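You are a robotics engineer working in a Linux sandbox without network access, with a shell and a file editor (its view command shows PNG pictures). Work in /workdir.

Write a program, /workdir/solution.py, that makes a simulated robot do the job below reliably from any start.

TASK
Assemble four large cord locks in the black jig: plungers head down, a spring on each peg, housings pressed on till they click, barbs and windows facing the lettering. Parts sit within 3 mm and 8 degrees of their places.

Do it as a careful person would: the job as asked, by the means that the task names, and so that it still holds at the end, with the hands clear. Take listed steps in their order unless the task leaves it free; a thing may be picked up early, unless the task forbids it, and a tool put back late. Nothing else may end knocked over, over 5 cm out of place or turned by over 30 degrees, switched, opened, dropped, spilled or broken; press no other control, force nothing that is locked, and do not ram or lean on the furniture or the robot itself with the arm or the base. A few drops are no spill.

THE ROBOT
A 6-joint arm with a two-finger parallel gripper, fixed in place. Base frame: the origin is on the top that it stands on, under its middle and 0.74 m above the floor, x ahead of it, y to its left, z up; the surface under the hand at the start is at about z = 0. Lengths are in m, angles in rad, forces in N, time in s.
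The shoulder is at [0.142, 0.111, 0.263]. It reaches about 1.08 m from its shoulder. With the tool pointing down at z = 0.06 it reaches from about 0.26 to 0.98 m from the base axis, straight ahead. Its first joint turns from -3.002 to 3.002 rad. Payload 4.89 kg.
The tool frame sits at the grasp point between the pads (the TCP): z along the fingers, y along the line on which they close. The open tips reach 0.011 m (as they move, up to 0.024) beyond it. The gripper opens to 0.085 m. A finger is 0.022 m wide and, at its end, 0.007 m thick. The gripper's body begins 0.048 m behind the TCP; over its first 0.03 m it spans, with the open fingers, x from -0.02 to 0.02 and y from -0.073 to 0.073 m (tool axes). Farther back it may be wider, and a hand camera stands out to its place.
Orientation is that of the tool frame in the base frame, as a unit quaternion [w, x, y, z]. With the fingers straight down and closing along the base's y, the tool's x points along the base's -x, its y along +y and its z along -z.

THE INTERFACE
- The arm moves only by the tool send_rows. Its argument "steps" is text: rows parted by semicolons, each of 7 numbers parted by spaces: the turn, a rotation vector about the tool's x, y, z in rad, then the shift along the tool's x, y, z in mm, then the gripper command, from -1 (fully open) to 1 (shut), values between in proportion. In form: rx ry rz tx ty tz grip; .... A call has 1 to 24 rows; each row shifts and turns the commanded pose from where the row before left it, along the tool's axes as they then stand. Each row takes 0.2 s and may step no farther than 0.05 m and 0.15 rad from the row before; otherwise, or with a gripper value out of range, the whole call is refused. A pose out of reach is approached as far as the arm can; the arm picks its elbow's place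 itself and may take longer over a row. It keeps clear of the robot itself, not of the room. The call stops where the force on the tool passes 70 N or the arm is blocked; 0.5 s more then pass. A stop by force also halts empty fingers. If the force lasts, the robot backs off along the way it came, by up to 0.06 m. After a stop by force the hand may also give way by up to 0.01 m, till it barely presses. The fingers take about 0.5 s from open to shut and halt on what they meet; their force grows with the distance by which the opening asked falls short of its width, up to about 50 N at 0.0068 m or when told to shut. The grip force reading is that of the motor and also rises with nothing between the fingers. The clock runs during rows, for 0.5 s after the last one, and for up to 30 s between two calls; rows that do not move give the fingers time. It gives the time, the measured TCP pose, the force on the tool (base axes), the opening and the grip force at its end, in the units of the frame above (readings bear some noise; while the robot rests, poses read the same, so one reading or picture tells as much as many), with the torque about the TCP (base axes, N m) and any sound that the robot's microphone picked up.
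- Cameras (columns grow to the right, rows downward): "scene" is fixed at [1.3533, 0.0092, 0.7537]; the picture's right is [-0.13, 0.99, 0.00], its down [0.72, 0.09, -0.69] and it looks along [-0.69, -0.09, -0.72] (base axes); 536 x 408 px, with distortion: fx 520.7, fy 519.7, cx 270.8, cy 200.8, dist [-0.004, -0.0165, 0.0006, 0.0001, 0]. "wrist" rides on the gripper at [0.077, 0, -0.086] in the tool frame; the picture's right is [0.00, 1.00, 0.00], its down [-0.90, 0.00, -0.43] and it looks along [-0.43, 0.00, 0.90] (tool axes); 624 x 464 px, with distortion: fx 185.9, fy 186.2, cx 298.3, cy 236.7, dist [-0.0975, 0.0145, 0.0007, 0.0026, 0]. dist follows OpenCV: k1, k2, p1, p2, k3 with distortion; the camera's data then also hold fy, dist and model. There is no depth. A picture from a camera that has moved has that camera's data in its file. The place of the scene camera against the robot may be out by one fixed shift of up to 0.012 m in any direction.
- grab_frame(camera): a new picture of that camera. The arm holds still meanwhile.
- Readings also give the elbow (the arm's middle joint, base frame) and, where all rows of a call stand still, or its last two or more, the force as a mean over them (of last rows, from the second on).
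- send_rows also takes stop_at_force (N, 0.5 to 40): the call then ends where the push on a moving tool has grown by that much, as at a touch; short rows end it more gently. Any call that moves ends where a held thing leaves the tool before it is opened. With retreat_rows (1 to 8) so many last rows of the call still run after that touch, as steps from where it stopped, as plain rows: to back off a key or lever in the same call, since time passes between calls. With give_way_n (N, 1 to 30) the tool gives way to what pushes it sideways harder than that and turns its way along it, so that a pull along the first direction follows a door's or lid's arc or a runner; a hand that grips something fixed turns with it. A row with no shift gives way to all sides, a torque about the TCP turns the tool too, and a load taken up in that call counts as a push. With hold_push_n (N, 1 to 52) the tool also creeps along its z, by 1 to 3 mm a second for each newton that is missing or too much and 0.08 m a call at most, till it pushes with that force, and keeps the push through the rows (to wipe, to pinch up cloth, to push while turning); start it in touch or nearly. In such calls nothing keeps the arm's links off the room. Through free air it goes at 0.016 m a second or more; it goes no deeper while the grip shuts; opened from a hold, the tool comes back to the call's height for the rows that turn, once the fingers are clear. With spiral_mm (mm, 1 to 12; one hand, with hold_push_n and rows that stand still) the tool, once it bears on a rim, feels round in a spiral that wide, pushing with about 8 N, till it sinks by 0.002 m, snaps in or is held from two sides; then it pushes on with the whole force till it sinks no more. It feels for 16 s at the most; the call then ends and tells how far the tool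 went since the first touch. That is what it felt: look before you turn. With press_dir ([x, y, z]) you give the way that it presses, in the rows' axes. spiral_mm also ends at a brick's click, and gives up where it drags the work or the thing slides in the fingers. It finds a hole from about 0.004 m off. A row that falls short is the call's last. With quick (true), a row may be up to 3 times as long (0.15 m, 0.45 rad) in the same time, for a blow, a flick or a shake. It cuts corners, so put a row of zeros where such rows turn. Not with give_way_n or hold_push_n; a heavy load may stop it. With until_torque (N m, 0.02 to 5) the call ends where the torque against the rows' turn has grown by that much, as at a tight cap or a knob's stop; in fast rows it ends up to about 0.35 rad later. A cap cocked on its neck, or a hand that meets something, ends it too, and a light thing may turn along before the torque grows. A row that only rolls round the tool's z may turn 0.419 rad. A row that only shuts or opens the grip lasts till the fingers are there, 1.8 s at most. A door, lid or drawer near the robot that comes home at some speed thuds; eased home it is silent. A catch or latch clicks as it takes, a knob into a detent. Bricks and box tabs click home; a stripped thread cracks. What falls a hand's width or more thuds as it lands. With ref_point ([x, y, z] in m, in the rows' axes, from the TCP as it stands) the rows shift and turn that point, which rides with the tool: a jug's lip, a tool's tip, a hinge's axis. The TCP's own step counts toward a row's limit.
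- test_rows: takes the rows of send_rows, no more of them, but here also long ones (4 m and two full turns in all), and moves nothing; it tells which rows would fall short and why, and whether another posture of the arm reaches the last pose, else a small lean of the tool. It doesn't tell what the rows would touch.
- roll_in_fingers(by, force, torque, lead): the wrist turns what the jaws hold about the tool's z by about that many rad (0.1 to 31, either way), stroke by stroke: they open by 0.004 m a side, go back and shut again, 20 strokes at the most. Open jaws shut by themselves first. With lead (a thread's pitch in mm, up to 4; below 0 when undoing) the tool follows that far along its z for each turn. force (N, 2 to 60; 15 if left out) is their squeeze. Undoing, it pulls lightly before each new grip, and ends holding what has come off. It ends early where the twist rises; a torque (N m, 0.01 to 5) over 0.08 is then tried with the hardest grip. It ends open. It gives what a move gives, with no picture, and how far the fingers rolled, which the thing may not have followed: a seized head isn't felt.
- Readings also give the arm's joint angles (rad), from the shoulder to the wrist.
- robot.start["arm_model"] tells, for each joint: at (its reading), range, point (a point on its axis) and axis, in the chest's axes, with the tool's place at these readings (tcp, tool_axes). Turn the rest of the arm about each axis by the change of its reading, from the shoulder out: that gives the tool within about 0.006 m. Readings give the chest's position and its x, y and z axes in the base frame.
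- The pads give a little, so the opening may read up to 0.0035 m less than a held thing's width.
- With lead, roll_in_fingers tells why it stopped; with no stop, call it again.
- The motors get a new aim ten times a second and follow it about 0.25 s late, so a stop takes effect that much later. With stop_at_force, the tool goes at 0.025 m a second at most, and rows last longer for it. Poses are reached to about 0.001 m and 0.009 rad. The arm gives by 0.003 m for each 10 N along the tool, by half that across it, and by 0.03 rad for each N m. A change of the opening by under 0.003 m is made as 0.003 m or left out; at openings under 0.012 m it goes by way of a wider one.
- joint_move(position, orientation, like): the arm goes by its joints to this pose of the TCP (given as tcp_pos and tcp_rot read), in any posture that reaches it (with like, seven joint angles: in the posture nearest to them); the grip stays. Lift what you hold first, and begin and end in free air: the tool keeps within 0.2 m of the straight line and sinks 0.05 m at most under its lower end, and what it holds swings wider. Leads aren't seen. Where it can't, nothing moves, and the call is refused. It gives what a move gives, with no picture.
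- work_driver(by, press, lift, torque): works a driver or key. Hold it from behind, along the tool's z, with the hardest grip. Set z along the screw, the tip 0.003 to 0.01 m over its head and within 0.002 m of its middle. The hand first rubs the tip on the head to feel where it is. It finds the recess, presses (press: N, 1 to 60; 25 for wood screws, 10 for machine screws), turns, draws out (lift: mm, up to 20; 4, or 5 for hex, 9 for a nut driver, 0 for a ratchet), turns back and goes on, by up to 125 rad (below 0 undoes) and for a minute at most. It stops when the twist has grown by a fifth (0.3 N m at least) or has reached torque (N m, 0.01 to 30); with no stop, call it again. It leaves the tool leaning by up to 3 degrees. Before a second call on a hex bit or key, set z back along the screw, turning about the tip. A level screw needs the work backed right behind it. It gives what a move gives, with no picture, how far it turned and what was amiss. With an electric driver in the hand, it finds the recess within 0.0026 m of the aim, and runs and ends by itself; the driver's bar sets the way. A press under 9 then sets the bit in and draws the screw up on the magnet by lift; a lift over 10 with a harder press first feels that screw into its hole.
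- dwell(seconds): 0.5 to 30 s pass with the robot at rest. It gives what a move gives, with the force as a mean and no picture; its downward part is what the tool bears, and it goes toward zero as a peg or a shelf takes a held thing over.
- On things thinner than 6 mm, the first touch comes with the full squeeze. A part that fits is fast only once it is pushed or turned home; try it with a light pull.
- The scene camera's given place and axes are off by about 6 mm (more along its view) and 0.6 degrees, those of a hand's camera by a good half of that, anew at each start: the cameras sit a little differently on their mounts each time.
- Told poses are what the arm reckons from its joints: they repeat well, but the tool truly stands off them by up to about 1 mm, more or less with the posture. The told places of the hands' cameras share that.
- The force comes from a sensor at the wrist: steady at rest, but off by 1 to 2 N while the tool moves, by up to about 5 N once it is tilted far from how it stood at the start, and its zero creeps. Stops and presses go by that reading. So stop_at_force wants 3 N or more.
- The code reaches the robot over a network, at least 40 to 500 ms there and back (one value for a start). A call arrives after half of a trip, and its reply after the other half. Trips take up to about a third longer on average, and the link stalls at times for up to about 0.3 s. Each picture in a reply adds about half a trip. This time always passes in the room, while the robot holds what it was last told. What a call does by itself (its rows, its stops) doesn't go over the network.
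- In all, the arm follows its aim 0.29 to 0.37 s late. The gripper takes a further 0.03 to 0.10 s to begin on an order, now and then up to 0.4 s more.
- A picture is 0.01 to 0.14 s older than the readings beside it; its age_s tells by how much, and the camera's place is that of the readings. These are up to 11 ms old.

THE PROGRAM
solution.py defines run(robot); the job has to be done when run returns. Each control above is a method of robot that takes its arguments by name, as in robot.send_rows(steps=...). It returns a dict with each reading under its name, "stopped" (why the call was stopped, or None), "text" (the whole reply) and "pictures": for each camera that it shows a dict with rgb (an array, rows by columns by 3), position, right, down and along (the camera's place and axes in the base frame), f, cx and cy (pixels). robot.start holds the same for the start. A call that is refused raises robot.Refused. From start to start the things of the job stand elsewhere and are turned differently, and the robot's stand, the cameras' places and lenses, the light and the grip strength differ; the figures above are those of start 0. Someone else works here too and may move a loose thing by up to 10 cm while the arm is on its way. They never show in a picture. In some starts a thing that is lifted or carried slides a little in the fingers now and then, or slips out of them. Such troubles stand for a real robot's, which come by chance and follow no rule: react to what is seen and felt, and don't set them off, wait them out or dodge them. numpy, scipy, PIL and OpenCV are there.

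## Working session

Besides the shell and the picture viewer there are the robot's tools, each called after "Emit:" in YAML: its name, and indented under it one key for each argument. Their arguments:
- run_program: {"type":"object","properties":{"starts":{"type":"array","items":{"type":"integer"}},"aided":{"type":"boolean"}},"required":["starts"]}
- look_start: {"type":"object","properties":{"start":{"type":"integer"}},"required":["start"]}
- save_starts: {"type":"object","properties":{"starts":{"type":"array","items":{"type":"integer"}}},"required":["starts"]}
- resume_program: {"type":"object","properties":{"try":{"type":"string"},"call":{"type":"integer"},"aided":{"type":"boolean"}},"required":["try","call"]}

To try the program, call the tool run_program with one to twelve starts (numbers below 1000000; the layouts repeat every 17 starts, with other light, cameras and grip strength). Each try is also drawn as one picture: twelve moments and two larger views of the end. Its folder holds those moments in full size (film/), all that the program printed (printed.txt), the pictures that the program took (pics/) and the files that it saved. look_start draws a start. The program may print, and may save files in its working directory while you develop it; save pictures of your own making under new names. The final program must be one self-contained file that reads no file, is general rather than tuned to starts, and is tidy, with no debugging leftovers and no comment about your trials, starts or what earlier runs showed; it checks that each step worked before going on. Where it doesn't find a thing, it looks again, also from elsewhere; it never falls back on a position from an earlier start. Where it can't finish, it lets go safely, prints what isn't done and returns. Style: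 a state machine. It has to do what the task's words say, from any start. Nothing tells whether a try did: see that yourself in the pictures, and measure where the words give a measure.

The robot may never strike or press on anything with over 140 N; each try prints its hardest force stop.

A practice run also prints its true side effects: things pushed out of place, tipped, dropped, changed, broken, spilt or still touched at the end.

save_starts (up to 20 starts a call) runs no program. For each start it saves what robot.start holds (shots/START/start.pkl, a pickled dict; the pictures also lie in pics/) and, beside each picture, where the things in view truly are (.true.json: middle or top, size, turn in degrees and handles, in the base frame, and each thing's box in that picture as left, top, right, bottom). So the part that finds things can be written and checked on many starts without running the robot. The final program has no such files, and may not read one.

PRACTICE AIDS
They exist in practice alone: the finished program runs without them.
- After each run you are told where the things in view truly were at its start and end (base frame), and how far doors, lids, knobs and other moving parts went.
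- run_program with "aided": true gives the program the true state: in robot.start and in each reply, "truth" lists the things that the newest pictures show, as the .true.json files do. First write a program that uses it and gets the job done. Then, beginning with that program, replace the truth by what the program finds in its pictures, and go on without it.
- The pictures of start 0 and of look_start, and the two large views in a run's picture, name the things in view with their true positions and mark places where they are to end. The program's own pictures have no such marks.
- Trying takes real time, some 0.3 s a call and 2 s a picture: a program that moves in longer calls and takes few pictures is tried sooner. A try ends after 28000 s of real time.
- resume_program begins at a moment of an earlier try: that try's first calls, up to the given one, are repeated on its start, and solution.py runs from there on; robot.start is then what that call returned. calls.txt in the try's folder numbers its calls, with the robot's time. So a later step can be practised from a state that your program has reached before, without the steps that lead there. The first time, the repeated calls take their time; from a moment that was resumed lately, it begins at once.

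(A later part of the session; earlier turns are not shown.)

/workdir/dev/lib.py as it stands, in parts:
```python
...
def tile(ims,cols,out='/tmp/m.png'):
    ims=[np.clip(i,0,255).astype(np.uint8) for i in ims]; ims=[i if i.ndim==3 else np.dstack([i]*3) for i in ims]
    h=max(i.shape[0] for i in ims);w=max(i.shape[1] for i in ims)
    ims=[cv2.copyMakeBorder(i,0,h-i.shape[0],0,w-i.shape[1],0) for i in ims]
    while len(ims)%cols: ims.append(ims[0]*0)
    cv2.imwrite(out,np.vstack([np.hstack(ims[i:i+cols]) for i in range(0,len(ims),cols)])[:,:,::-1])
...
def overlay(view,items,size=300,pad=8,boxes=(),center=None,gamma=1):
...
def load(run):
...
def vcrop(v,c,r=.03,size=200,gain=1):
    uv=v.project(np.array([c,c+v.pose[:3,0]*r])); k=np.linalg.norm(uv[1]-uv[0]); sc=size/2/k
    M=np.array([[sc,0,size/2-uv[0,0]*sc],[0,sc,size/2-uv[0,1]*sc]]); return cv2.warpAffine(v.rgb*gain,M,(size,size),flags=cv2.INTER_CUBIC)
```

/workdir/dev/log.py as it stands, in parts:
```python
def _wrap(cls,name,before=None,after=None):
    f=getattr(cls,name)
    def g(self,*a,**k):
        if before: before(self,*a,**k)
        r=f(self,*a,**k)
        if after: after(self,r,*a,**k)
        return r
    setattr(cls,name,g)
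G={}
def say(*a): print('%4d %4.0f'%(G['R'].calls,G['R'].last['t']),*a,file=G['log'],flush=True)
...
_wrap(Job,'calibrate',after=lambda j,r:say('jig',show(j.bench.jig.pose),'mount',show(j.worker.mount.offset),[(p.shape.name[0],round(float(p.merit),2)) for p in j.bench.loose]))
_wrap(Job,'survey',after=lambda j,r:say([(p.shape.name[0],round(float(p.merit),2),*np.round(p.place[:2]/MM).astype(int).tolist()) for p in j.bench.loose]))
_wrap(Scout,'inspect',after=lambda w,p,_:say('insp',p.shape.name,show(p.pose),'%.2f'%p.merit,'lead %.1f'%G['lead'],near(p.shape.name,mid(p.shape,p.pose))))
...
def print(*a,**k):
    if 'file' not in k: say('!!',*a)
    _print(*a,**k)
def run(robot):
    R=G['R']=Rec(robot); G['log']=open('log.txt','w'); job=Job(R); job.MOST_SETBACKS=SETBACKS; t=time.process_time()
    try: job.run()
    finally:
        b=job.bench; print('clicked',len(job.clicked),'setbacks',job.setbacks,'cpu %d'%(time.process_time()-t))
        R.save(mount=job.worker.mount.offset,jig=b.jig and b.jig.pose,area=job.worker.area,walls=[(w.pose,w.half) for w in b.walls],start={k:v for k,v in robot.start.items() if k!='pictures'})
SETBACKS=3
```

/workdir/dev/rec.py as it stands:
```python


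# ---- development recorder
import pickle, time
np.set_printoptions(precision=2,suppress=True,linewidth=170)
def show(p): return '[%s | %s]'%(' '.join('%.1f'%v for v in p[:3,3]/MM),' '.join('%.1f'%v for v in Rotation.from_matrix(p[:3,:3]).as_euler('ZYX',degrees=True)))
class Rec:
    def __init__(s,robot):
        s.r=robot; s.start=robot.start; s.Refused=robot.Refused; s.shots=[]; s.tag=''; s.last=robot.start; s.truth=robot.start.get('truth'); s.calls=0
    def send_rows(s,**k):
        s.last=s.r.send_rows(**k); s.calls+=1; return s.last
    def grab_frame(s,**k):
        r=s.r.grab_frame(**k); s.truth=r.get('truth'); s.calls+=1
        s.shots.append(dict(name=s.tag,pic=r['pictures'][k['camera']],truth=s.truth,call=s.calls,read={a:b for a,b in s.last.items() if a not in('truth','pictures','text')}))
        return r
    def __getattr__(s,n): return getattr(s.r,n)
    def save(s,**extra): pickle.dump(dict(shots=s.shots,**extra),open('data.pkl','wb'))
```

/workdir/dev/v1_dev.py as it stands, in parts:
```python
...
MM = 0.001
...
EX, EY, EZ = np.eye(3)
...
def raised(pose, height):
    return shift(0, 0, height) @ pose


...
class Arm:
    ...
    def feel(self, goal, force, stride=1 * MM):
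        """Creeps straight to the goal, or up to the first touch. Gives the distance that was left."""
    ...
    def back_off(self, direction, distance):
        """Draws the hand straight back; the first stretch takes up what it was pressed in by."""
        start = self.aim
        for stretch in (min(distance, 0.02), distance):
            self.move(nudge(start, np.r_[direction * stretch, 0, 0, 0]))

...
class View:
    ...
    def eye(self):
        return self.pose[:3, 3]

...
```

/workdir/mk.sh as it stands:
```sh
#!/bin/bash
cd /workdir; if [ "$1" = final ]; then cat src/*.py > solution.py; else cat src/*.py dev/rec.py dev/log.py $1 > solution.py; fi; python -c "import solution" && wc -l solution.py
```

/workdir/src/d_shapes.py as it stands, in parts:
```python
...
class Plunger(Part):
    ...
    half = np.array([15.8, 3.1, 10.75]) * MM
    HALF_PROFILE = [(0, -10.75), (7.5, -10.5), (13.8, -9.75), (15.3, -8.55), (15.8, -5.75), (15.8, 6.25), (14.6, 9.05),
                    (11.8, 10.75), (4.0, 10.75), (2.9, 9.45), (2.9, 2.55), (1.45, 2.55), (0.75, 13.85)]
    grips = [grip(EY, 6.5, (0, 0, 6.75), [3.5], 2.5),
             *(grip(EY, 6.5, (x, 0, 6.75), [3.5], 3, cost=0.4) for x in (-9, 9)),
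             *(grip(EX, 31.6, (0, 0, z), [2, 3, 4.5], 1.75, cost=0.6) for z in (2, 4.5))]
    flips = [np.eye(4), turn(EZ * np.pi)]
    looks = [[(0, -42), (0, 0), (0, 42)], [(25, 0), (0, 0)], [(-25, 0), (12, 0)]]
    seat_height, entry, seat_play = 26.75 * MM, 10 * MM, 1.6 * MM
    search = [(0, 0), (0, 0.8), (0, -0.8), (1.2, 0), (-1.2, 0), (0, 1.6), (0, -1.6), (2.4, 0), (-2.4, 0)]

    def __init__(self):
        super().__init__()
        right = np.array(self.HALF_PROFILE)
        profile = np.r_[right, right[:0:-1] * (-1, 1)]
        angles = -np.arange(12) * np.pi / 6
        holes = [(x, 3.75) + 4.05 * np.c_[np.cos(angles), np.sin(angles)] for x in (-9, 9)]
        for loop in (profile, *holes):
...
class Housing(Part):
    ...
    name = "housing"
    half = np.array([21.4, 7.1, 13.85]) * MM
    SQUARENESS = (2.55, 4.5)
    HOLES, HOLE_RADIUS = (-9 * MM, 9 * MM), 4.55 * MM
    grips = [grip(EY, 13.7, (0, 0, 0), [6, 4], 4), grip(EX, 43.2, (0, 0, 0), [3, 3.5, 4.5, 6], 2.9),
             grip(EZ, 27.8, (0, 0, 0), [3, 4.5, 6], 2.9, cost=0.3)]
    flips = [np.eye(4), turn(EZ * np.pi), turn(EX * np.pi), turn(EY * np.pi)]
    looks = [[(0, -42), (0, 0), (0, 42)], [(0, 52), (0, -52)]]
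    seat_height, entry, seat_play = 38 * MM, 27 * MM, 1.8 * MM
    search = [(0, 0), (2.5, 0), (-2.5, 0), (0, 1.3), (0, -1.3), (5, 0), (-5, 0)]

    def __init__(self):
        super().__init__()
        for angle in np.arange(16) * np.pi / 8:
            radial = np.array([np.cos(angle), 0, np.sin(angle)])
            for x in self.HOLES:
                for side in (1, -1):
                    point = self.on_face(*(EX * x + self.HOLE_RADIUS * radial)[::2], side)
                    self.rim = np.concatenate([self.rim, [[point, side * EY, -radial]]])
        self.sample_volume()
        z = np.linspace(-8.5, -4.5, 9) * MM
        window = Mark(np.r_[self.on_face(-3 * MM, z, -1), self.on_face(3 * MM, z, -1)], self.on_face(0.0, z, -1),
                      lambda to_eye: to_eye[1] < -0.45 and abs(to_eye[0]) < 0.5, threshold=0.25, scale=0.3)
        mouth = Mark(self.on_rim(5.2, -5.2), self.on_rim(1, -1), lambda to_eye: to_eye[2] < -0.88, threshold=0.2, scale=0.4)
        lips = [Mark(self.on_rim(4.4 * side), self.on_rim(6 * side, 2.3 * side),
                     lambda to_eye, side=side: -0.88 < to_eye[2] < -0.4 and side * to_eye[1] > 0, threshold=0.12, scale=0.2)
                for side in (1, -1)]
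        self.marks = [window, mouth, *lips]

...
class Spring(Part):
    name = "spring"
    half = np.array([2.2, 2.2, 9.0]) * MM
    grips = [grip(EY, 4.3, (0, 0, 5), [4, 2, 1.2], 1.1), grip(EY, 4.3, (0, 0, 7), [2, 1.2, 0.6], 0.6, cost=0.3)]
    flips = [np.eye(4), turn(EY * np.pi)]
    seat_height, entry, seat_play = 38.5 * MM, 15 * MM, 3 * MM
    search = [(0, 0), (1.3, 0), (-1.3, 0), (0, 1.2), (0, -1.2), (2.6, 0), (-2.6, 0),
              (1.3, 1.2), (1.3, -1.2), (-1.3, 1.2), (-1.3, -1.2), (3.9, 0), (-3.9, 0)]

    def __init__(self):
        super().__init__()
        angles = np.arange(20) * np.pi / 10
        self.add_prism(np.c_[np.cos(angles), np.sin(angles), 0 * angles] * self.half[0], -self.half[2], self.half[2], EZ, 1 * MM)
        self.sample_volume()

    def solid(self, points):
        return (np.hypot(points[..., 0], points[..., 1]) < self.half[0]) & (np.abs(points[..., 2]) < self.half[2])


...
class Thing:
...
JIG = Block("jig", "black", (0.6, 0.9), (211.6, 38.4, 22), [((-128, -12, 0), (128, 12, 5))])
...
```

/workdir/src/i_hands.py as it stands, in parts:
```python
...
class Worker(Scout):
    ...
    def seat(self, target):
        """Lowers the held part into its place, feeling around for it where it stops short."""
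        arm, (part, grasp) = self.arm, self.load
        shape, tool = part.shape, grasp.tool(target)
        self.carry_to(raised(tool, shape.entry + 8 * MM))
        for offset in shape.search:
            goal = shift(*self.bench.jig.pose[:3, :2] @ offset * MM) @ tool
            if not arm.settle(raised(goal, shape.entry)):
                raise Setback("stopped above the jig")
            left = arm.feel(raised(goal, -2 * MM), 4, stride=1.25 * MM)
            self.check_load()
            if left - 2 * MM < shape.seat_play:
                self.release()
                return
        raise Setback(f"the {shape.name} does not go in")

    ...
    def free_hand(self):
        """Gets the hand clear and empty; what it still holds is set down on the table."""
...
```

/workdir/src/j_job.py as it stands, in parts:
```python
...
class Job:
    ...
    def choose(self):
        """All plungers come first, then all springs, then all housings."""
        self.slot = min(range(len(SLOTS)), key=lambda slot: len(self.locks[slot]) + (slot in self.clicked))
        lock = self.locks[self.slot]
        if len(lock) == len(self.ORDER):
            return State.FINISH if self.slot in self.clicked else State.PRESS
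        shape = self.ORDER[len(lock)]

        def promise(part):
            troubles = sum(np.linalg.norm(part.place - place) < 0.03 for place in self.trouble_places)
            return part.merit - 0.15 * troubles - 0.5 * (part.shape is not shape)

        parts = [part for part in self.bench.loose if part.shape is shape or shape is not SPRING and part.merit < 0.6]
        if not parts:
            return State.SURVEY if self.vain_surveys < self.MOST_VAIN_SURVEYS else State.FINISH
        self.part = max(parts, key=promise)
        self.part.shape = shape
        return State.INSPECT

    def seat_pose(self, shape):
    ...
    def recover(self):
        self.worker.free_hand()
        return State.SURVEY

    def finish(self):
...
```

```bash
cd /workdir; python - <<'E'
def sub(f,*pairs):
    s=open(f).read()
    for a,b in pairs:
        assert s.count(a)==1,(f,a,s.count(a)); s=s.replace(a,b)
    open(f,'w').write(s)
open('dev/sub.py','w').write('''def sub(f,*pairs):
    s=open(f).read()
    for a,b in pairs:
        assert s.count(a)==1,(f,a,s.count(a)); s=s.replace(a,b)
    open(f,'w').write(s)
''')
sub('src/d_shapes.py',("np.linspace(-8.5, -4.5, 9)","np.linspace(-7.5, -4, 8)"),
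 ("seat_height, entry, seat_play = 26.75 * MM, 10 * MM, 1.6 * MM","seat_height, entry, seat_play, seat_force = 26.75 * MM, 10 * MM, 1.6 * MM, 12"),
 ("seat_height, entry, seat_play = 38 * MM, 27 * MM, 1.8 * MM","seat_height, entry, seat_play, seat_force = 38 * MM, 27 * MM, 1.8 * MM, 4"),
 ("seat_height, entry, seat_play = 38.5 * MM, 15 * MM, 3 * MM","seat_height, entry, seat_play, seat_force = 38.5 * MM, 15 * MM, 3 * MM, 4"),
 ("search = [(0, 0), (0, 0.8), (0, -0.8), (1.2, 0), (-1.2, 0), (0, 1.6), (0, -1.6), (2.4, 0), (-2.4, 0)]","search = [(0, 0), (1.2, 0), (-1.2, 0), (0, 0.9), (0, -0.9), (2.6, 0), (-2.6, 0), (0, 1.8), (0, -1.8)]"))
sub('src/i_hands.py',("arm.feel(raised(goal, -2 * MM), 4, stride=1.25 * MM)","arm.feel(raised(goal, -2 * MM), shape.seat_force, stride=1.25 * MM)"))
sub('src/j_job.py',("        self.part = max(parts, key=promise)\n        self.part.shape = shape\n","        self.part = max(parts, key=promise)\n        if self.part.shape is not shape:\n            self.part = Thing(shape, self.part.pose)\n"),
 ("        self.worker.free_hand()\n        for slot","        self.worker.free_hand()\n        self.arm.back_off(EZ, 0.08)\n        for slot"))
sub('dev/rec.py',("        return r\n","""        for t in s.truth or []:
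            if not any(n==t['name'] and np.linalg.norm(np.subtract(c,t['centre']))<.004 for n,c in s.known):
                if s.ready and not s.tag.startswith('hand') and (t['centre'][2]<.026 or 'lock' not in t['name']): say('NEW',t['name'],t['centre'],t.get('yaw'),t.get('tilt'))
                s.known.append((t['name'],t['centre']))
        return r
"""),("s.calls=0","s.calls=0; s.known=[]; s.ready=False"))
sub('dev/log.py',("_wrap(Job,'survey'","_wrap(Job,'calibrate',after=lambda j,r:setattr(G['R'],'ready',True))\n_wrap(Job,'survey'"),("SETBACKS=3","SETBACKS=5"),
("R.save(mount","print('calls',R.calls,'pics',len(R.shots),'t %d'%R.last['t']); R.save(mount"))
E
./mk.sh
```

```text
1913 solution.py
```

Emit:
run_program:
  starts: [1,6,9,13]
  aided: true

```text
start 1: the program ran to its end; ended at 13396 s after 6299 calls; force stops 0; side effects: none; picture: runs/021_start1/film.png
truly, at the start (base frame, m): large lock plunger middle [0.686, -0.331, 0.012], turned -51.0 degrees; large lock spring middle [0.774, -0.027, 0.023], turned 166.0 degrees; large lock plunger middle [0.603, -0.244, 0.012], turned 68.0 degrees; large lock spring middle [0.737, -0.018, 0.023], turned 166.0 degrees; large lock plunger middle [0.912, -0.241, 0.012], turned 144.0 degrees; large lock spring middle [0.7, -0.008, 0.023], turned 166.0 degrees; large lock plunger middle [0.778, -0.158, 0.012], turned -126.0 degrees; large lock spring middle [0.663, 0.001, 0.023], turned 166.0 degrees; large lock housing middle [0.578, -0.303, 0.007], turned 81.0 degrees; large lock housing middle [0.885, -0.159, 0.007], turned 87.0 degrees; large lock housing middle [0.505, -0.118, 0.009], turned -47.0 degrees; large lock housing middle [0.582, -0.182, 0.007], turned 93.0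 degrees; yellow drawcord middle [0.464, -0.127, 0.003]; yellow cord tip middle [0.484, -0.214, 0.006], turned -180.0 degrees; yellow cord tip middle [0.442, -0.214, 0.006], turned -180.0 degrees; red cord tip middle [0.398, -0.214, 0.006], turned -180.0 degrees
truly, at the end (base frame, m): large lock plunger middle [0.726, -0.195, 0.028], turned -180.0 degrees; large lock plunger middle [0.83, -0.195, 0.028], turned -180.0 degrees; large lock plunger middle [0.778, -0.195, 0.028], turned -180.0 degrees; large lock plunger middle [0.673, -0.195, 0.028], turned -180.0 degrees; large lock housing middle [0.83, -0.195, 0.037], turned -180.0 degrees; large lock housing middle [0.883, -0.003, 0.007], turned 80.0 degrees; large lock housing middle [0.778, -0.195, 0.037], turned -179.0 degrees; spring rack middle [0.719, -0.013, 0.011], turned 166.0 degrees; plunger rack middle [0.856, -0.1, 0.007], turned -180.0 degrees; housing rack middle [0.751, -0.285, 0.011], turned -180.0 degrees
Not done: lock 3 lacks housing.
Not done: lock 4 lacks housing.
clicked 2 setbacks 0 cpu 255
calls 6299 pics 1463 t 13396

start 6: the program ran to its end; ended at 685 s after 329 calls; force stops 0; side effects: none; picture: runs/021_start6/film.png
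truly, at the start (base frame, m): large lock plunger middle [0.805, -0.371, 0.012], turned 71.0 degrees; large lock spring middle [0.562, -0.169, 0.023], turned -172.0 degrees; large lock plunger middle [0.77, -0.374, 0.012], turned -69.0 degrees; large lock spring middle [0.525, -0.174, 0.023], turned -172.0 degrees; large lock plunger middle [0.794, -0.318, 0.003], turned 140.0 degrees; large lock plunger middle [0.439, -0.325, 0.012], turned -52.0 degrees; large lock housing middle [0.518, -0.313, 0.01], turned -53.0 degrees; large lock housing middle [0.889, -0.278, 0.007], turned 55.0 degrees; large lock housing middle [0.683, -0.131, 0.007], turned -33.0 degrees; large lock housing middle [0.574, -0.371, 0.007], turned -8.0 degrees; yellow cord tip middle [0.385, -0.314, 0.006], turned 180.0 degrees; yellow cord tip middle [0.344, -0.314, 0.006], turned -180.0 degrees; red cord tip middle [0.299, -0.314, 0.006], turned 180.0 degrees; red cord tip middle [0.258, -0.314, 0.006], turned -180.0 degrees; housing rack middle [0.606, -0.411, 0.011], turned 171.0 degrees; yellow drawcord middle [0.365, -0.228, 0.003]
truly, at the end (base frame, m): large lock plunger middle [0.627, -0.295, 0.028], turned 180.0 degrees; large lock spring middle [0.562, -0.169, 0.023], turned -172.0 degrees; large lock plunger middle [0.679, -0.295, 0.028], turned -180.0 degrees; large lock spring middle [0.525, -0.174, 0.023], turned -172.0 degrees; large lock plunger middle [0.794, -0.318, 0.003], turned 140.0 degrees; large lock plunger middle [0.73, -0.295, 0.028], turned -180.0 degrees; large lock housing middle [0.518, -0.313, 0.01], turned -53.0 degrees; large lock housing middle [0.889, -0.278, 0.007], turned 55.0 degrees; large lock housing middle [0.683, -0.131, 0.007], turned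 -33.0 degrees; large lock housing middle [0.574, -0.371, 0.007], turned -8.0 degrees; yellow cord tip middle [0.344, -0.314, 0.006], turned -180.0 degrees; yellow drawcord middle [0.365, -0.228, 0.003]; yellow cord tip middle [0.385, -0.314, 0.006], turned 180.0 degrees; red cord tip middle [0.299, -0.314, 0.006], turned 180.0 degrees; red drawcord middle [0.278, -0.228, 0.003]; red cord tip middle [0.258, -0.314, 0.006], turned -180.0 degrees
inspect: no room to take the plunger
inspect: no room to take the plunger
inspect: no room to take the plunger
inspect: row 3 steps farther than a row can; nothing moved
inspect: no room to take the plunger
inspect: row 1 steps farther than a row can; nothing moved
Not done: lock 1 lacks spring, housing.
Not done: lock 2 lacks spring, housing.
Not done: lock 3 lacks spring, housing.
Not done: lock 4 lacks plunger, spring, housing.
clicked 0 setbacks 6 cpu 92
calls 327 pics 111 t 684

start 9: the program ran to its end; ended at 1314 s after 687 calls; force stops 0; side effects: none; picture: runs/021_start9/film.png
truly, at the start (base frame, m): large lock plunger middle [0.566, -0.177, 0.012], turned -170.0 degrees; large lock spring middle [0.467, -0.2, 0.023], turned -149.0 degrees; large lock plunger middle [0.433, -0.085, 0.012], turned -133.0 degrees; large lock spring middle [0.434, -0.22, 0.023], turned -149.0 degrees; large lock plunger middle [0.383, -0.326, 0.012], turned -168.0 degrees; large lock plunger middle [0.701, -0.359, 0.012], turned 70.0 degrees; large lock housing middle [0.782, -0.269, 0.007], turned -150.0 degrees; large lock housing middle [0.523, -0.366, 0.013], turned -26.0 degrees; large lock housing middle [0.712, -0.273, 0.007], turned -58.0 degrees; large lock housing middle [0.71, -0.132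, 0.007], turned -19.0 degrees; red cord tip middle [0.199, -0.314, 0.006], turned 180.0 degrees; yellow cord tip middle [0.244, -0.314, 0.006], turned -180.0 degrees; red cord tip middle [0.158, -0.314, 0.006], turned -180.0 degrees; yellow cord tip middle [0.285, -0.314, 0.006], turned 180.0 degrees; white cord tip middle [0.113, -0.314, 0.006], turned 180.0 degrees; white cord tip middle [0.072, -0.314, 0.006], turned -180.0 degrees
truly, at the end (base frame, m): large lock plunger middle [0.579, -0.295, 0.028], turned 180.0 degrees; large lock plunger middle [0.631, -0.295, 0.028], turned 180.0 degrees; large lock housing middle [0.579, -0.295, 0.037], turned -180.0 degrees; large lock housing middle [0.475, -0.295, 0.037], turned -180.0 degrees; large lock housing middle [0.631, -0.295, 0.037], turned -180.0 degrees; large lock housing middle [0.527, -0.295, 0.037], turned -180.0 degrees; spring rack middle [0.418, -0.23, 0.011], turned -149.0 degrees; housing rack middle [0.528, -0.392, 0.011], turned -172.0 degrees; yellow cord tip middle [0.285, -0.314, 0.006], turned 180.0 degrees; plunger rack middle [0.659, -0.192, 0.007], turned -177.0 degrees; yellow drawcord middle [0.265, -0.228, 0.003]; yellow cord tip middle [0.244, -0.314, 0.006], turned -180.0 degrees; leaflet middle [0.606, -0.555, 0.133], turned -179.0 degrees; red cord tip middle [0.199, -0.314, 0.006], turned 180.0 degrees; red drawcord middle [0.178, -0.228, 0.003]; red cord tip middle [0.158, -0.314, 0.006], turned -180.0 degrees
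inspect: stopped on the way
inspect: row 20 steps farther than a row can; nothing moved
clicked 4 setbacks 2 cpu 75
calls 686 pics 165 t 1314

start 13: the program ran to its end; ended at 705 s after 382 calls; force stops 0; side effects: none; picture: runs/021_start13/film.png
truly, at the start (base frame, m): large lock plunger middle [0.788, -0.297, 0.012], turned 3.0 degrees; large lock plunger middle [0.721, -0.34, 0.012], turned -54.0 degrees; large lock spring middle [0.514, -0.252, 0.023], turned 177.0 degrees; large lock plunger middle [0.673, -0.329, 0.012], turned -153.0 degrees; large lock plunger middle [0.578, -0.196, 0.012], turned -122.0 degrees; large lock housing middle [0.445, -0.348, 0.007], turned 51.0 degrees; large lock housing middle [0.754, -0.247, 0.007], turned 9.0 degrees; large lock housing middle [0.433, -0.408, 0.007], turned -171.0 degrees; large lock housing middle [0.356, -0.163, 0.007], turned -26.0 degrees; spring rack middle [0.495, -0.251, 0.011], turned 177.0 degrees; plunger rack middle [0.708, -0.2, 0.007], turned 180.0 degrees; yellow drawcord middle [0.315, -0.228, 0.003]
truly, at the end (base frame, m): large lock plunger middle [0.628, -0.295, 0.028], turned -180.0 degrees; large lock plunger middle [0.577, -0.295, 0.028], turned -179.0 degrees; large lock plunger middle [0.524, -0.295, 0.028], turned -180.0 degrees; large lock plunger middle [0.68, -0.295, 0.028], turned 180.0 degrees; large lock housing middle [0.445, -0.348, 0.007], turned 51.0 degrees; large lock housing middle [0.754, -0.247, 0.007], turned 9.0 degrees; large lock housing middle [0.433, -0.408, 0.007], turned -171.0 degrees; large lock housing middle [0.356, -0.163, 0.007], turned -26.0 degrees; plunger rack middle [0.708, -0.2, 0.007], turned 180.0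 degrees; leaflet middle [0.728, -0.551, 0.133], turned -177.0 degrees; housing rack middle [0.603, -0.385, 0.011], turned 180.0 degrees; spring rack middle [0.497, -0.251, 0.011], turned 177.0 degrees
stand_up: stopped on the way
fit: the spring is not in the fingers as it should be
survey: row 18 steps farther than a row can; nothing moved
survey: row 18 steps farther than a row can; nothing moved
survey: row 18 steps farther than a row can; nothing moved
survey: row 18 steps farther than a row can; nothing moved
Not done: lock 1 lacks housing.
Not done: lock 2 lacks housing.
Not done: lock 3 lacks housing.
Not done: lock 4 lacks spring, housing.
clicked 0 setbacks 6 cpu 73
calls 378 pics 108 t 705
```

```bash
cd /workdir; grep -E "insp housing|!!|NEW" runs/021_start1/log.txt | cut -c1-150 | sed -n '1,24p'; grep -A8 "== stand_up 2" runs/021_start1/log.txt | sed -n '19,37p' | cut -c1-170
```

```text
 157  372 NEW large lock plunger [0.694, -0.109, 0.012] -80.0 0
 327  727 NEW red cord tip [0.356, -0.214, 0.006] -180.0 90
 327  727 insp housing [578.6 -303.1 7.0 | 80.8 -0.2 90.0] 0.89 lead 2.2 true [ 578 -303    7] y81 t90 d[-0.6  0.1 -0. ]
 353  788 NEW large lock housing [0.631, -0.11, 0.014] 40.0 0
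 357  795 insp housing [631.6 -110.2 13.9 | 40.1 -0.1 -0.0] 0.88 lead 2.8 true [ 631 -110   14] y40 t0 d[-0.6  0.2  0.1]
 396  880 insp housing [582.4 -182.3 7.2 | 92.8 -0.2 90.0] 0.89 lead 1.5 true [ 582 -182    7] y93 t90 d[-0.4  0.3 -0.2]
 419  934 NEW large lock housing [0.61, -0.109, 0.014] 40.0 0
 423  942 insp housing [610.2 -109.0 14.0 | 39.9 0.1 -0.2] 0.87 lead 2.8 true [ 610 -109   14] y40 t0 d[-0.2  0.   0. ]
 466 1035 insp housing [885.3 -159.2 7.1 | 87.3 -0.2 89.8] 0.91 lead 1.4 true [ 885 -159    7] y87 t90 d[-0.3  0.2 -0.1]
 487 1081 NEW large lock housing [0.883, -0.004, 0.007] 140.0 90
 491 1089 NEW push rod [1.424, -0.089, 0.025] -180.0 0
 491 1089 insp housing [883.3 -4.3 7.0 | 139.9 -0.0 89.9] 0.90 lead 1.5 true [883  -4   7] y140 t90 d[-0.3  0.3  0. ]
 513 1137 NEW large lock housing [0.885, -0.009, 0.007] 120.0 90
 517 1145 insp housing [885.8 -9.2 7.2 | 119.4 -0.1 89.8] 0.91 lead 1.5 true [885  -9   7] y120 t90 d[-0.8  0.2 -0.2]
 544 1203 insp housing [884.2 -10.1 7.0 | 99.9 -0.2 89.8] 0.90 lead 1.7 true [884 -10   7] y100 t90 d[-0.2  0.1  0. ]
 571 1260 insp housing [884.1 -9.9 6.8 | 99.4 -0.2 89.7] 0.91 lead 1.7 true [883  -9   7] y100 t90 d[-1.1  0.9  0.2]
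 598 1317 insp housing [883.8 -10.3 7.2 | 100.2 -0.1 89.9] 0.91 lead 1.7 true [883 -10   7] y100 t90 d[-0.8  0.3 -0.2]
 623 1370 insp housing [883.6 -4.4 7.0 | 100.3 -0.1 89.8] 0.90 lead 1.8 true [883  -4   7] y100 t90 d[-0.6  0.4 -0. ]
 648 1424 NEW large lock housing [0.882, 0.0, 0.007] 100.0 90
 652 1431 insp housing [882.4 -0.4 7.1 | 99.6 -0.1 89.8] 0.91 lead 1.8 true [882   0   7] y100 t90 d[-0.4  0.4 -0.1]
 676 1484 insp housing [882.7 -5.6 7.1 | 80.2 -0.1 89.8] 0.90 lead 2.0 true [882  -5   7] y80 t90 d[-0.7  0.6 -0.1]
 700 1536 insp housing [884.3 1.5 6.9 | 80.3 -0.2 89.8] 0.90 lead 1.9 true [884   2   7] y80 t90 d[-0.3  0.5  0.1]
 725 1589 insp housing [884.1 0.9 6.9 | 79.9 -0.2 89.8] 0.90 lead 1.9 true [884   1   7] y80 t90 d[-0.1  0.1  0.1]
 750 1642 NEW large lock housing [0.881, -0.009, 0.007] 80.0 90
 517 1145 insp housing [885.8 -9.2 7.2 | 119.4 -0.1 89.8] 0.91 lead 1.5 true [885  -9   7] y120 t90 d[-0.8  0.2 -0.2]
 517 1145 == stand_up 2 housing
 517 1145 pick w43.2 o55.2 tilt 0 camz 0.00 held [0.0 0.0 16.0 | 90.0 0.0 -90.2] under 1.1
 521 1156    there True 0.89 [-0.29 -0.1  -0.01]
 524 1165    feel left 2.8 under 0.3 xy [ 0.14 -0.22] F [ 0.9 -1.1  1.2] 
 530 1174    lifted w 43.3 [885.6 -9.3 27.2 | 119.5 -0.1 89.8] true [885  -9  27] y120 t90 d[-0.6  0.3 -0.2]
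 532 1178    carried w 43.3 [882.9 -3.9 42.1 | 100.0 -0.1 90.0] true [883  -4  42] y100 t90 d[ 0.1 -0.1 -0.1]
 534 1186    feel left 5.1 under 1.2 xy [-0.02  0.04] F [ 1.  -0.5  0.1] 
 544 1203 insp housing [884.2 -10.1 7.0 | 99.9 -0.2 89.8] 0.90 lead 1.7 true [884 -10   7] y100 t90 d[-0.2  0.1  0. ]
 544 1203 == stand_up 2 housing
 544 1203 pick w43.2 o55.2 tilt 0 camz 0.00 held [0.0 0.0 16.0 | 90.0 0.0 -90.2] under 0.9
 547 1211    there True 0.88 [-0.11 -0.02 -0.  ]
 550 1221    feel left 2.9 under 0.3 xy [0.12 0.58] F [ 0.7 -0.7  0.6] 
 557 1232    lifted w 43.3 [884.3 -10.3 27.2 | 99.6 -0.0 90.0] true [884 -10  27] y100 t90 d[-0.3  0.3 -0.2]
 559 1235    carried w 43.3 [883.0 -4.1 42.2 | 100.1 -0.4 90.0] true [882  -4  42] y101 t90 d[-1.   0.1 -0.2]
 561 1243    feel left 5.5 under 1.1 xy [ 0.36 -0.39] F [ 0.2 -0.6  0.4] 
 571 1260 insp housing [884.1 -9.9 6.8 | 99.4 -0.2 89.7] 0.91 lead 1.7 true [883  -9   7] y100 t90 d[-1.1  0.9  0.2]
 571 1260 == stand_up 2 housing
 571 1260 pick w43.2 o55.2 tilt 0 camz -0.00 held [0.0 0.0 16.0 | 90.0 0.0 -90.3] under 0.7
```

```bash
cd /workdir; for s in 6 9 13; do echo "--- $s"; grep -B3 -A1 -E "!!|STOP" runs/021_start$s/log.txt | grep -v "Not done" | cut -c1-210 | head -42; done
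```

```text
--- 6
  70  156    feel left 5.3 under 34.1 xy [-0.08 -0.89] F [-0.7 -0.6  0. ] 
  85  181 seated True [2.1 -0.1 -0.1 | -0.0 -0.0 -0.4] 0.75 lead 2.2 true [ 730 -295   28] y-180 t0 d[-0.1 -0.5 -0.2]
  91  191 insp plunger [795.3 -317.2 3.1 | -39.6 0.1 89.6] 0.81 lead 0.0 true [ 794 -318    3] y140 t90 d[-0.3  0.4 -0.1]
  91  191 !! inspect: no room to take the plunger
  91  191 == recover 1 plunger
--
 173  364    feel left 5.4 under 34.2 xy [-0.59 -0.25] F [-0.8  0.7  0.2] 
 189  387 seated True [1.4 0.3 0.1 | 0.1 0.3 0.4] 0.73 lead 2.4 true [ 627 -295   28] y180 t0 d[ 0.2 -0.2 -0.5]
 195  397 insp plunger [795.2 -317.0 3.0 | -39.9 0.1 89.6] 0.80 lead 0.0 true [ 794 -318    3] y140 t90 d[-0.2  0.3  0. ]
 195  397 !! inspect: no room to take the plunger
 195  397 == recover 3 plunger
 197  400 == survey 3 plunger
 214  429 [('h', 0.88, 574, -371), ('h', 0.82, 683, -131), ('h', 0.7, 518, -313), ('h', 0.86, 889, -278), ('p', 0.78, 795, -317), ('p', 0.35, 388, -401), ('s', 0.7, 450, -186), ('s', 0.7, 487, -180), ('s', 0.7,
 221  451 insp plunger [795.3 -317.0 3.0 | -39.8 0.0 89.6] 0.81 lead 0.0 true [ 794 -318    3] y140 t90 d[-0.2  0.2 -0. ]
 221  451 !! inspect: no room to take the plunger
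 221  451 == recover 3 plunger
--
 252  509 NEW pin rack [1.325, -0.19, 0.012] -180.0 0
 256  522 NEW blue bridge [1.34, -0.033, 0.025] -180.0 0
 258  524 [('h', 0.86, 574, -371), ('h', 0.81, 683, -131), ('h', 0.66, 518, -313), ('h', 0.87, 889, -278), ('p', 0.75, 795, -317), ('p', 0.49, 215, -311), ('p', 0.41, 173, -311), ('s', 0.7, 449, -186), ('s', 0.
 259  540 !! inspect: row 3 steps farther than a row can; nothing moved
 259  540 == recover 3 plunger
 261  543 == survey 3 plunger
 278  568 [('h', 0.86, 574, -372), ('h', 0.61, 519, -314), ('h', 0.84, 683, -131), ('h', 0.85, 889, -278), ('p', 0.77, 795, -317), ('s', 0.7, 450, -186), ('s', 0.7, 487, -180), ('s', 0.7, 525, -175), ('s', 0.7,
 285  590 insp plunger [795.3 -317.1 3.0 | -39.6 0.0 89.6] 0.81 lead 0.0 true [ 794 -318    3] y140 t90 d[-0.3  0.3 -0. ]
 285  590 !! inspect: no room to take the plunger
 285  590 == recover 3 plunger
 287  594 == survey 3 plunger
 322  664 [('h', 0.87, 574, -371), ('h', 0.81, 683, -131), ('h', 0.66, 518, -313), ('h', 0.88, 889, -278), ('p', 0.75, 795, -317), ('p', 0.49, 215, -311), ('p', 0.36, 165, -307), ('s', 0.7, 449, -186), ('s', 0.
 323  680 !! inspect: row 1 steps farther than a row can; nothing moved
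 323  680 == finish 3 plunger
 327  684 !! clicked 0 setbacks 6 cpu 92
 327  684 !! calls 327 pics 111 t 684
--- 9
 130  258    carried w 6.5 [527.4 -294.7 44.8 | 179.8 0.3 -0.1] true [ 527 -295   47] y180 t2 d[-0.4 -0.3  0.6]
 134  266    feel left 4.3 under 32.3 xy [-0.71 -0.3 ] F [-0.3 -0.4  1. ] 
 150  288 seated True [1.1 0.2 -0.1 | 0.2 -0.4 -1.2] 0.77 lead 3.0 true [ 526 -295   28] y-180 t0 d[-0.6 -0.5 -0.2]
 151  293    STOP None ["out of reach, approached as far as the arm can: row 19 (row 19: the arm would meet the robot's body; short by 0.035 m and 0.087 rad)"] w 84.8 None
 151  293 !! inspect: stopped on the way
 151  293 == recover 3 plunger
 153  296 == survey 3 plunger
 170  323 [('p', 0.41, 64, -308), ('h', 0.45, 523, -370), ('h', 0.79, 710, -131), ('h', 0.84, 712, -273), ('p', 0.39, 107, -308), ('h', 0.85, 782, -268), ('p', 0.36, 565, -176), ('h', 0.39, 525, -358), ('s', 0.
 170  323 !! inspect: row 20 steps farther than a row can; nothing moved
 170  323 == recover 3 plunger
--
 679 1304    push 20 under 50.6 [-2.   1.2 18.8] None
 680 1307    push 32 under 49.4 [-4.   2.6 30.9] snap
 682 1310 == finish 0 housing
 686 1314 !! clicked 4 setbacks 2 cpu 75
 686 1314 !! calls 686 pics 165 t 1314
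--- 13
 135  258 pick w6.5 o12.0 tilt 0 camz 0.00 held [12.0 0.0 27.5 | 180.0 0.0 180.0] under 14.2
 138  272    there True 0.83 [0.   0.29 0.01]
 147  287    lifted w 6.4 [673.2 -329.7 31.2 | -152.9 -0.1 0.4] true [ 673 -330   33] y-153 t1 d[-0.2 -0.3  0.2]
 148  290    STOP stopped in row 11: the held thing left the tool; the commanded pose is now the measured one [] w 0.0 None
 148  290 !! stand_up: stopped on the way
 148  290 == recover 3 plunger
--
 282  541    feel left 3.9 under 47.4 xy [ 0.31 -0.14] F [-0.9 -0.1  1. ] 
 291  552 == fit 2 spring
 291  552 pick w4.3 o16.3 tilt 0 camz 0.00 held [0.0 0.0 25.2 | 180.0 0.0 180.0] under 24.0
 297  566    STOP stopped in row 2: the held thing left the tool; the commanded pose is now the measured one [] w 0.0 None
 298  566    lifted w 0.0 [515.2 -252.2 43.1 | 86.8 0.2 -0.0] true [ 515 -253   23] y178 t0 d[ -0.2  -0.8 -20.1]
 299  570 !! fit: the spring is not in the fingers as it should be
 299  570 == recover 2 spring
--
 353  663 NEW red cord tip [0.208, -0.314, 0.006] -180.0 90
 368  686 [('h', 0.87, 433, -408), ('h', 0.88, 445, -348), ('h', 0.87, 357, -164), ('h', 0.86, 754, -247), ('p', 0.35, 338, -401), ('p', 0.4, 525, -485)]
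 368  686 == survey 3 spring
 368  686 !! survey: row 18 steps farther than a row can; nothing moved
 368  686 == recover 3 spring
 370  696 == survey 3 spring
 370  696 !! survey: row 18 steps farther than a row can; nothing moved
 370  696 == recover 3 spring
 372  698 == survey 3 spring
 372  698 !! survey: row 18 steps farther than a row can; nothing moved
 372  698 == recover 3 spring
 374  700 == survey 3 spring
 374  700 !! survey: row 18 steps farther than a row can; nothing moved
 374  700 == finish 3 spring
 378  705 !! clicked 0 setbacks 6 cpu 73
 378  705 !! calls 378 pics 108 t 705
```

```bash
cd /workdir; cat >> dev/lib.py <<'E'
def groups(d):
    g={}
    for x in d['shots']: g.setdefault(x['name'],[]).append(x)
    return g
E
cat > /tmp/a.py <<'E'
exec(open('/workdir/dev/lib.py').read())
d=load('021_start6'); g=groups(d); print([(k,len(v)) for k,v in g.items()])
S=g['inspect85']; ims=[vcrop(x['view'],np.array([.795,-.317,.005]),.06,450,1.3) for x in S]
S=g['calibrate6'][-7:]
for i in (1,3,4): ims.append(overlay(S[i]['view'],[(JIG,d['jig'])],size=450,gamma=.6))
tile(ims,3)
E
python /tmp/a.py; grep -h seated runs/021*/log.txt | grep "28\]" | cut -c1-120
```

```text
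[('find_jig0', 3), ('calibrate6', 15), ('inspect37', 3), ('fit45', 1), ('hand_lifted', 3), ('hand_carried', 3), ('check77', 3), ('inspect85', 3), ('survey93', 8), ('inspect110', 3), ('fit117', 1), ('check141', 3), ('inspect148', 3), ('fit155', 1), ('check182', 3), ('inspect189', 3), ('survey197', 8), ('inspect214', 3), ('survey223', 15), ('survey261', 8), ('inspect278', 3), ('survey287', 15)]
  68  172 seated True [-0.8 0.4 0.0 | -0.1 0.1 -1.0] 0.68 lead 3.0 true [ 829 -195   28] y-180 t0 d[-0.5  0.1 -0.4]
  98  236 seated True [-0.8 0.2 -0.1 | -0.0 0.1 -1.1] 0.73 lead 3.0 true [ 777 -195   28] y-180 t0 d[-0.6 -0.1 -0.2]
 132  314 seated True [-1.1 0.0 0.3 | -0.1 0.1 -1.1] 0.72 lead 2.8 true [ 725 -195   28] y180 t0 d[-0.9 -0.2 -0.6]
 189  445 seated True [-0.8 -0.1 -0.1 | 0.1 0.3 -0.7] 0.73 lead 3.0 true [ 673 -195   28] y-180 t0 d[-0.5 -0.3 -0.3]
  70  135 seated True [-1.8 -0.1 0.2 | -0.4 0.2 -0.7] 0.74 lead 3.0 true [ 680 -295   28] y180 t0 d[-0.7 -0.3 -0.5]
 100  191 seated True [-1.7 0.3 0.2 | -0.3 -0.1 -0.4] 0.80 lead 3.0 true [ 628 -295   28] y-180 t0 d[-0.6  0.4 -0.6]
 129  248 seated True [-1.7 -0.2 0.5 | 0.2 0.1 -0.8] 0.83 lead 3.0 true [ 576 -295   28] y-179 t0 d[-0.5  0.2 -0.9]
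 228  448 seated True [-1.7 -0.4 0.3 | -0.3 0.1 -0.2] 0.78 lead 3.0 true [ 524 -295   28] y-180 t0 d[-0.5  0.3 -0.7]
  85  181 seated True [2.1 -0.1 -0.1 | -0.0 -0.0 -0.4] 0.75 lead 2.2 true [ 730 -295   28] y-180 t0 d[-0.1 -0.5 -0.2]
 148  308 seated True [1.6 -0.0 -0.1 | 0.3 0.0 0.0] 0.72 lead 2.4 true [ 679 -295   28] y-180 t0 d[ 0.3 -0.5 -0.2]
 189  387 seated True [1.4 0.3 0.1 | 0.1 0.3 0.4] 0.73 lead 2.4 true [ 627 -295   28] y180 t0 d[ 0.2 -0.2 -0.5]
  79  170 seated True [1.3 -0.0 -0.2 | 0.3 -0.0 -1.4] 0.73 lead 3.0 true [ 630 -295   28] y-180 t0 d[-0.3 -0.8 -0.1]
 114  230 seated True [0.5 -0.4 -0.1 | 0.0 0.1 -1.6] 0.75 lead 3.0 true [ 579 -295   28] y-180 t0 d[-0.2 -1.1 -0.3]
 150  288 seated True [1.1 0.2 -0.1 | 0.2 -0.4 -1.2] 0.77 lead 3.0 true [ 526 -295   28] y-180 t0 d[-0.6 -0.5 -0.2]
 266  525 seated True [1.3 0.3 -0.1 | 0.2 0.1 -1.1] 0.72 lead 3.0 true [ 474 -295   28] y-180 t0 d[-0.4 -0.3 -0.2]
```

View /tmp/m.png

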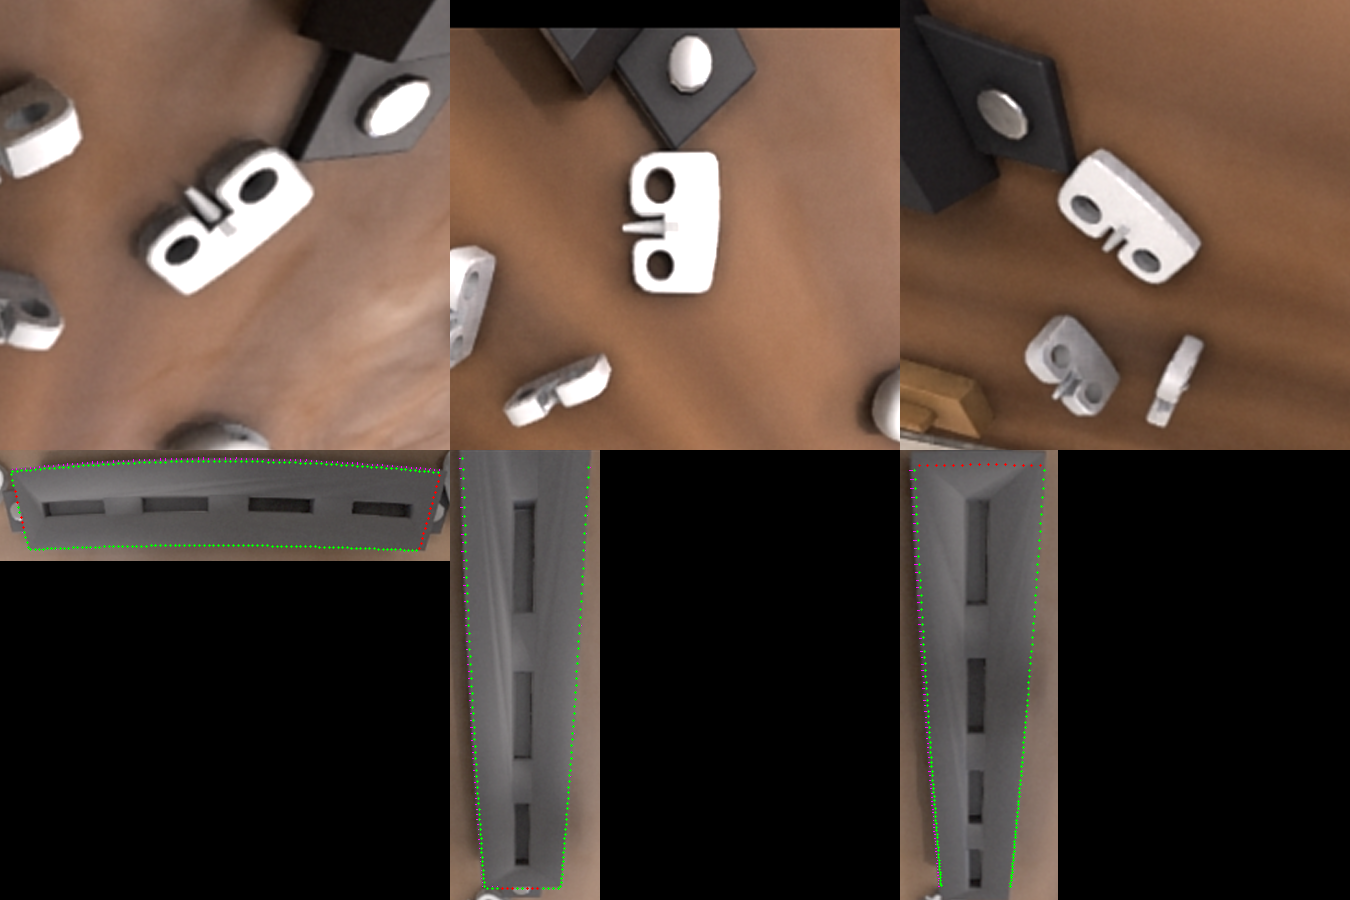

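```bash
cd /workdir; python - <<'E'
import re,glob
for f in sorted(glob.glob('runs/021*/log.txt')):
    n=0
    for l in open(f):
        m=re.search(r'(lifted|carried).*d\[(.*)\]',l)
        if m:
            n+=1; d=[float(x) for x in m.group(2).split()]
            if max(map(abs,d))>1.4: print(f[9:16],l.rstrip()[:150])
    print(f,n)
E
grep -h "NEW" runs/021_start13/log.txt runs/021_start9/log.txt| cut -c1-100 | grep -v "cord"; sed -n '/stand_up 3 plunger/,+3p' runs/021_start13/log.txt | head -3 | cut -c1-150
cat > /tmp/a.py <<'E'
exec(open('/workdir/dev/lib.py').read())
ims=[]
for run,ks in (('020_start0',['inspect279']),('021_start13',None),('021_start9',None)):
    d=load(run); g=groups(d)
    K=[k for k,S in g.items() if k.startswith('inspect') and any(t['name']=='large lock spring' and np.linalg.norm(np.array(t['centre'])[:2]-S[1]['view'].eye[:2])<.012 for t in S[1]['truth'])]
    S=g[K[1]]; r=[t for t in S[1]['truth'] if t['name']=='spring rack'][0]
    for x in S[:2]: ims.append(vcrop(x['view'],np.array(r['centre']),.085,500,1.2))
tile(ims,3)
E
python /tmp/a.py
```

```text
start1/ 3384 7225    lifted w 43.3 [883.5 -4.1 27.2 | 79.9 -0.3 89.4] true [882  -3  27] y80 t90 d[-1.5  1.1 -0.2]
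start1/ 5246 11167    lifted w 43.3 [881.8 -9.7 27.5 | 79.6 -0.1 90.0] true [881  -9  26] y80 t90 d[-0.8  0.7 -1.5]
runs/021_start1/log.txt 474
start13  298  566    lifted w 0.0 [515.2 -252.2 43.1 | 86.8 0.2 -0.0] true [ 515 -253   23] y178 t0 d[ -0.2  -0.8 -20.1]
runs/021_start13/log.txt 18
runs/021_start6/log.txt 6
start9/  222  449    lifted w 32.0 [565.2 -173.5 31.8 | -168.3 -2.6 -45.2] true [ 566 -176   31] y-170 t35 d[ 0.5 -1.4 -1.9]
start9/  225  456    carried w 32.0 [528.9 -119.7 45.3 | 140.1 0.2 -0.2] true [ 528 -122   47] y141 t11 d[-0.9 -2.3  0.1]
runs/021_start9/log.txt 34
  72  139 NEW pin rack [1.275, -0.19, 0.012] -180.0 0
  76  145 NEW push rod [1.275, -0.19, 0.025] -180.0 0
 156  302 NEW large lock plunger [0.71, -0.442, 0.003] -168.0 90
 201  399 NEW large lock plunger [0.786, -0.362, 0.012] -40.0 0
 203  399 NEW push rod [1.225, -0.19, 0.025] -180.0 0
 203  399 NEW pin rack [1.225, -0.19, 0.012] -180.0 0
 205  402 NEW blue bridge [1.24, -0.033, 0.025] -180.0 0
 233  470 NEW large lock plunger [0.528, -0.124, 0.012] 141.0 0
 423  804 NEW large lock housing [0.739, -0.351, 0.014] -19.0 0
 496  947 NEW large lock housing [0.76, -0.33, 0.014] -20.0 0
 567 1083 NEW large lock housing [0.656, -0.099, 0.014] 40.0 0
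 644 1234 NEW large lock housing [0.719, -0.372, 0.014] -20.0 0
 135  258 == stand_up 3 plunger
 135  258 pick w6.5 o12.0 tilt 0 camz 0.00 held [12.0 0.0 27.5 | 180.0 0.0 180.0] under 14.2
 138  272    there True 0.83 [0.   0.29 0.01]
```

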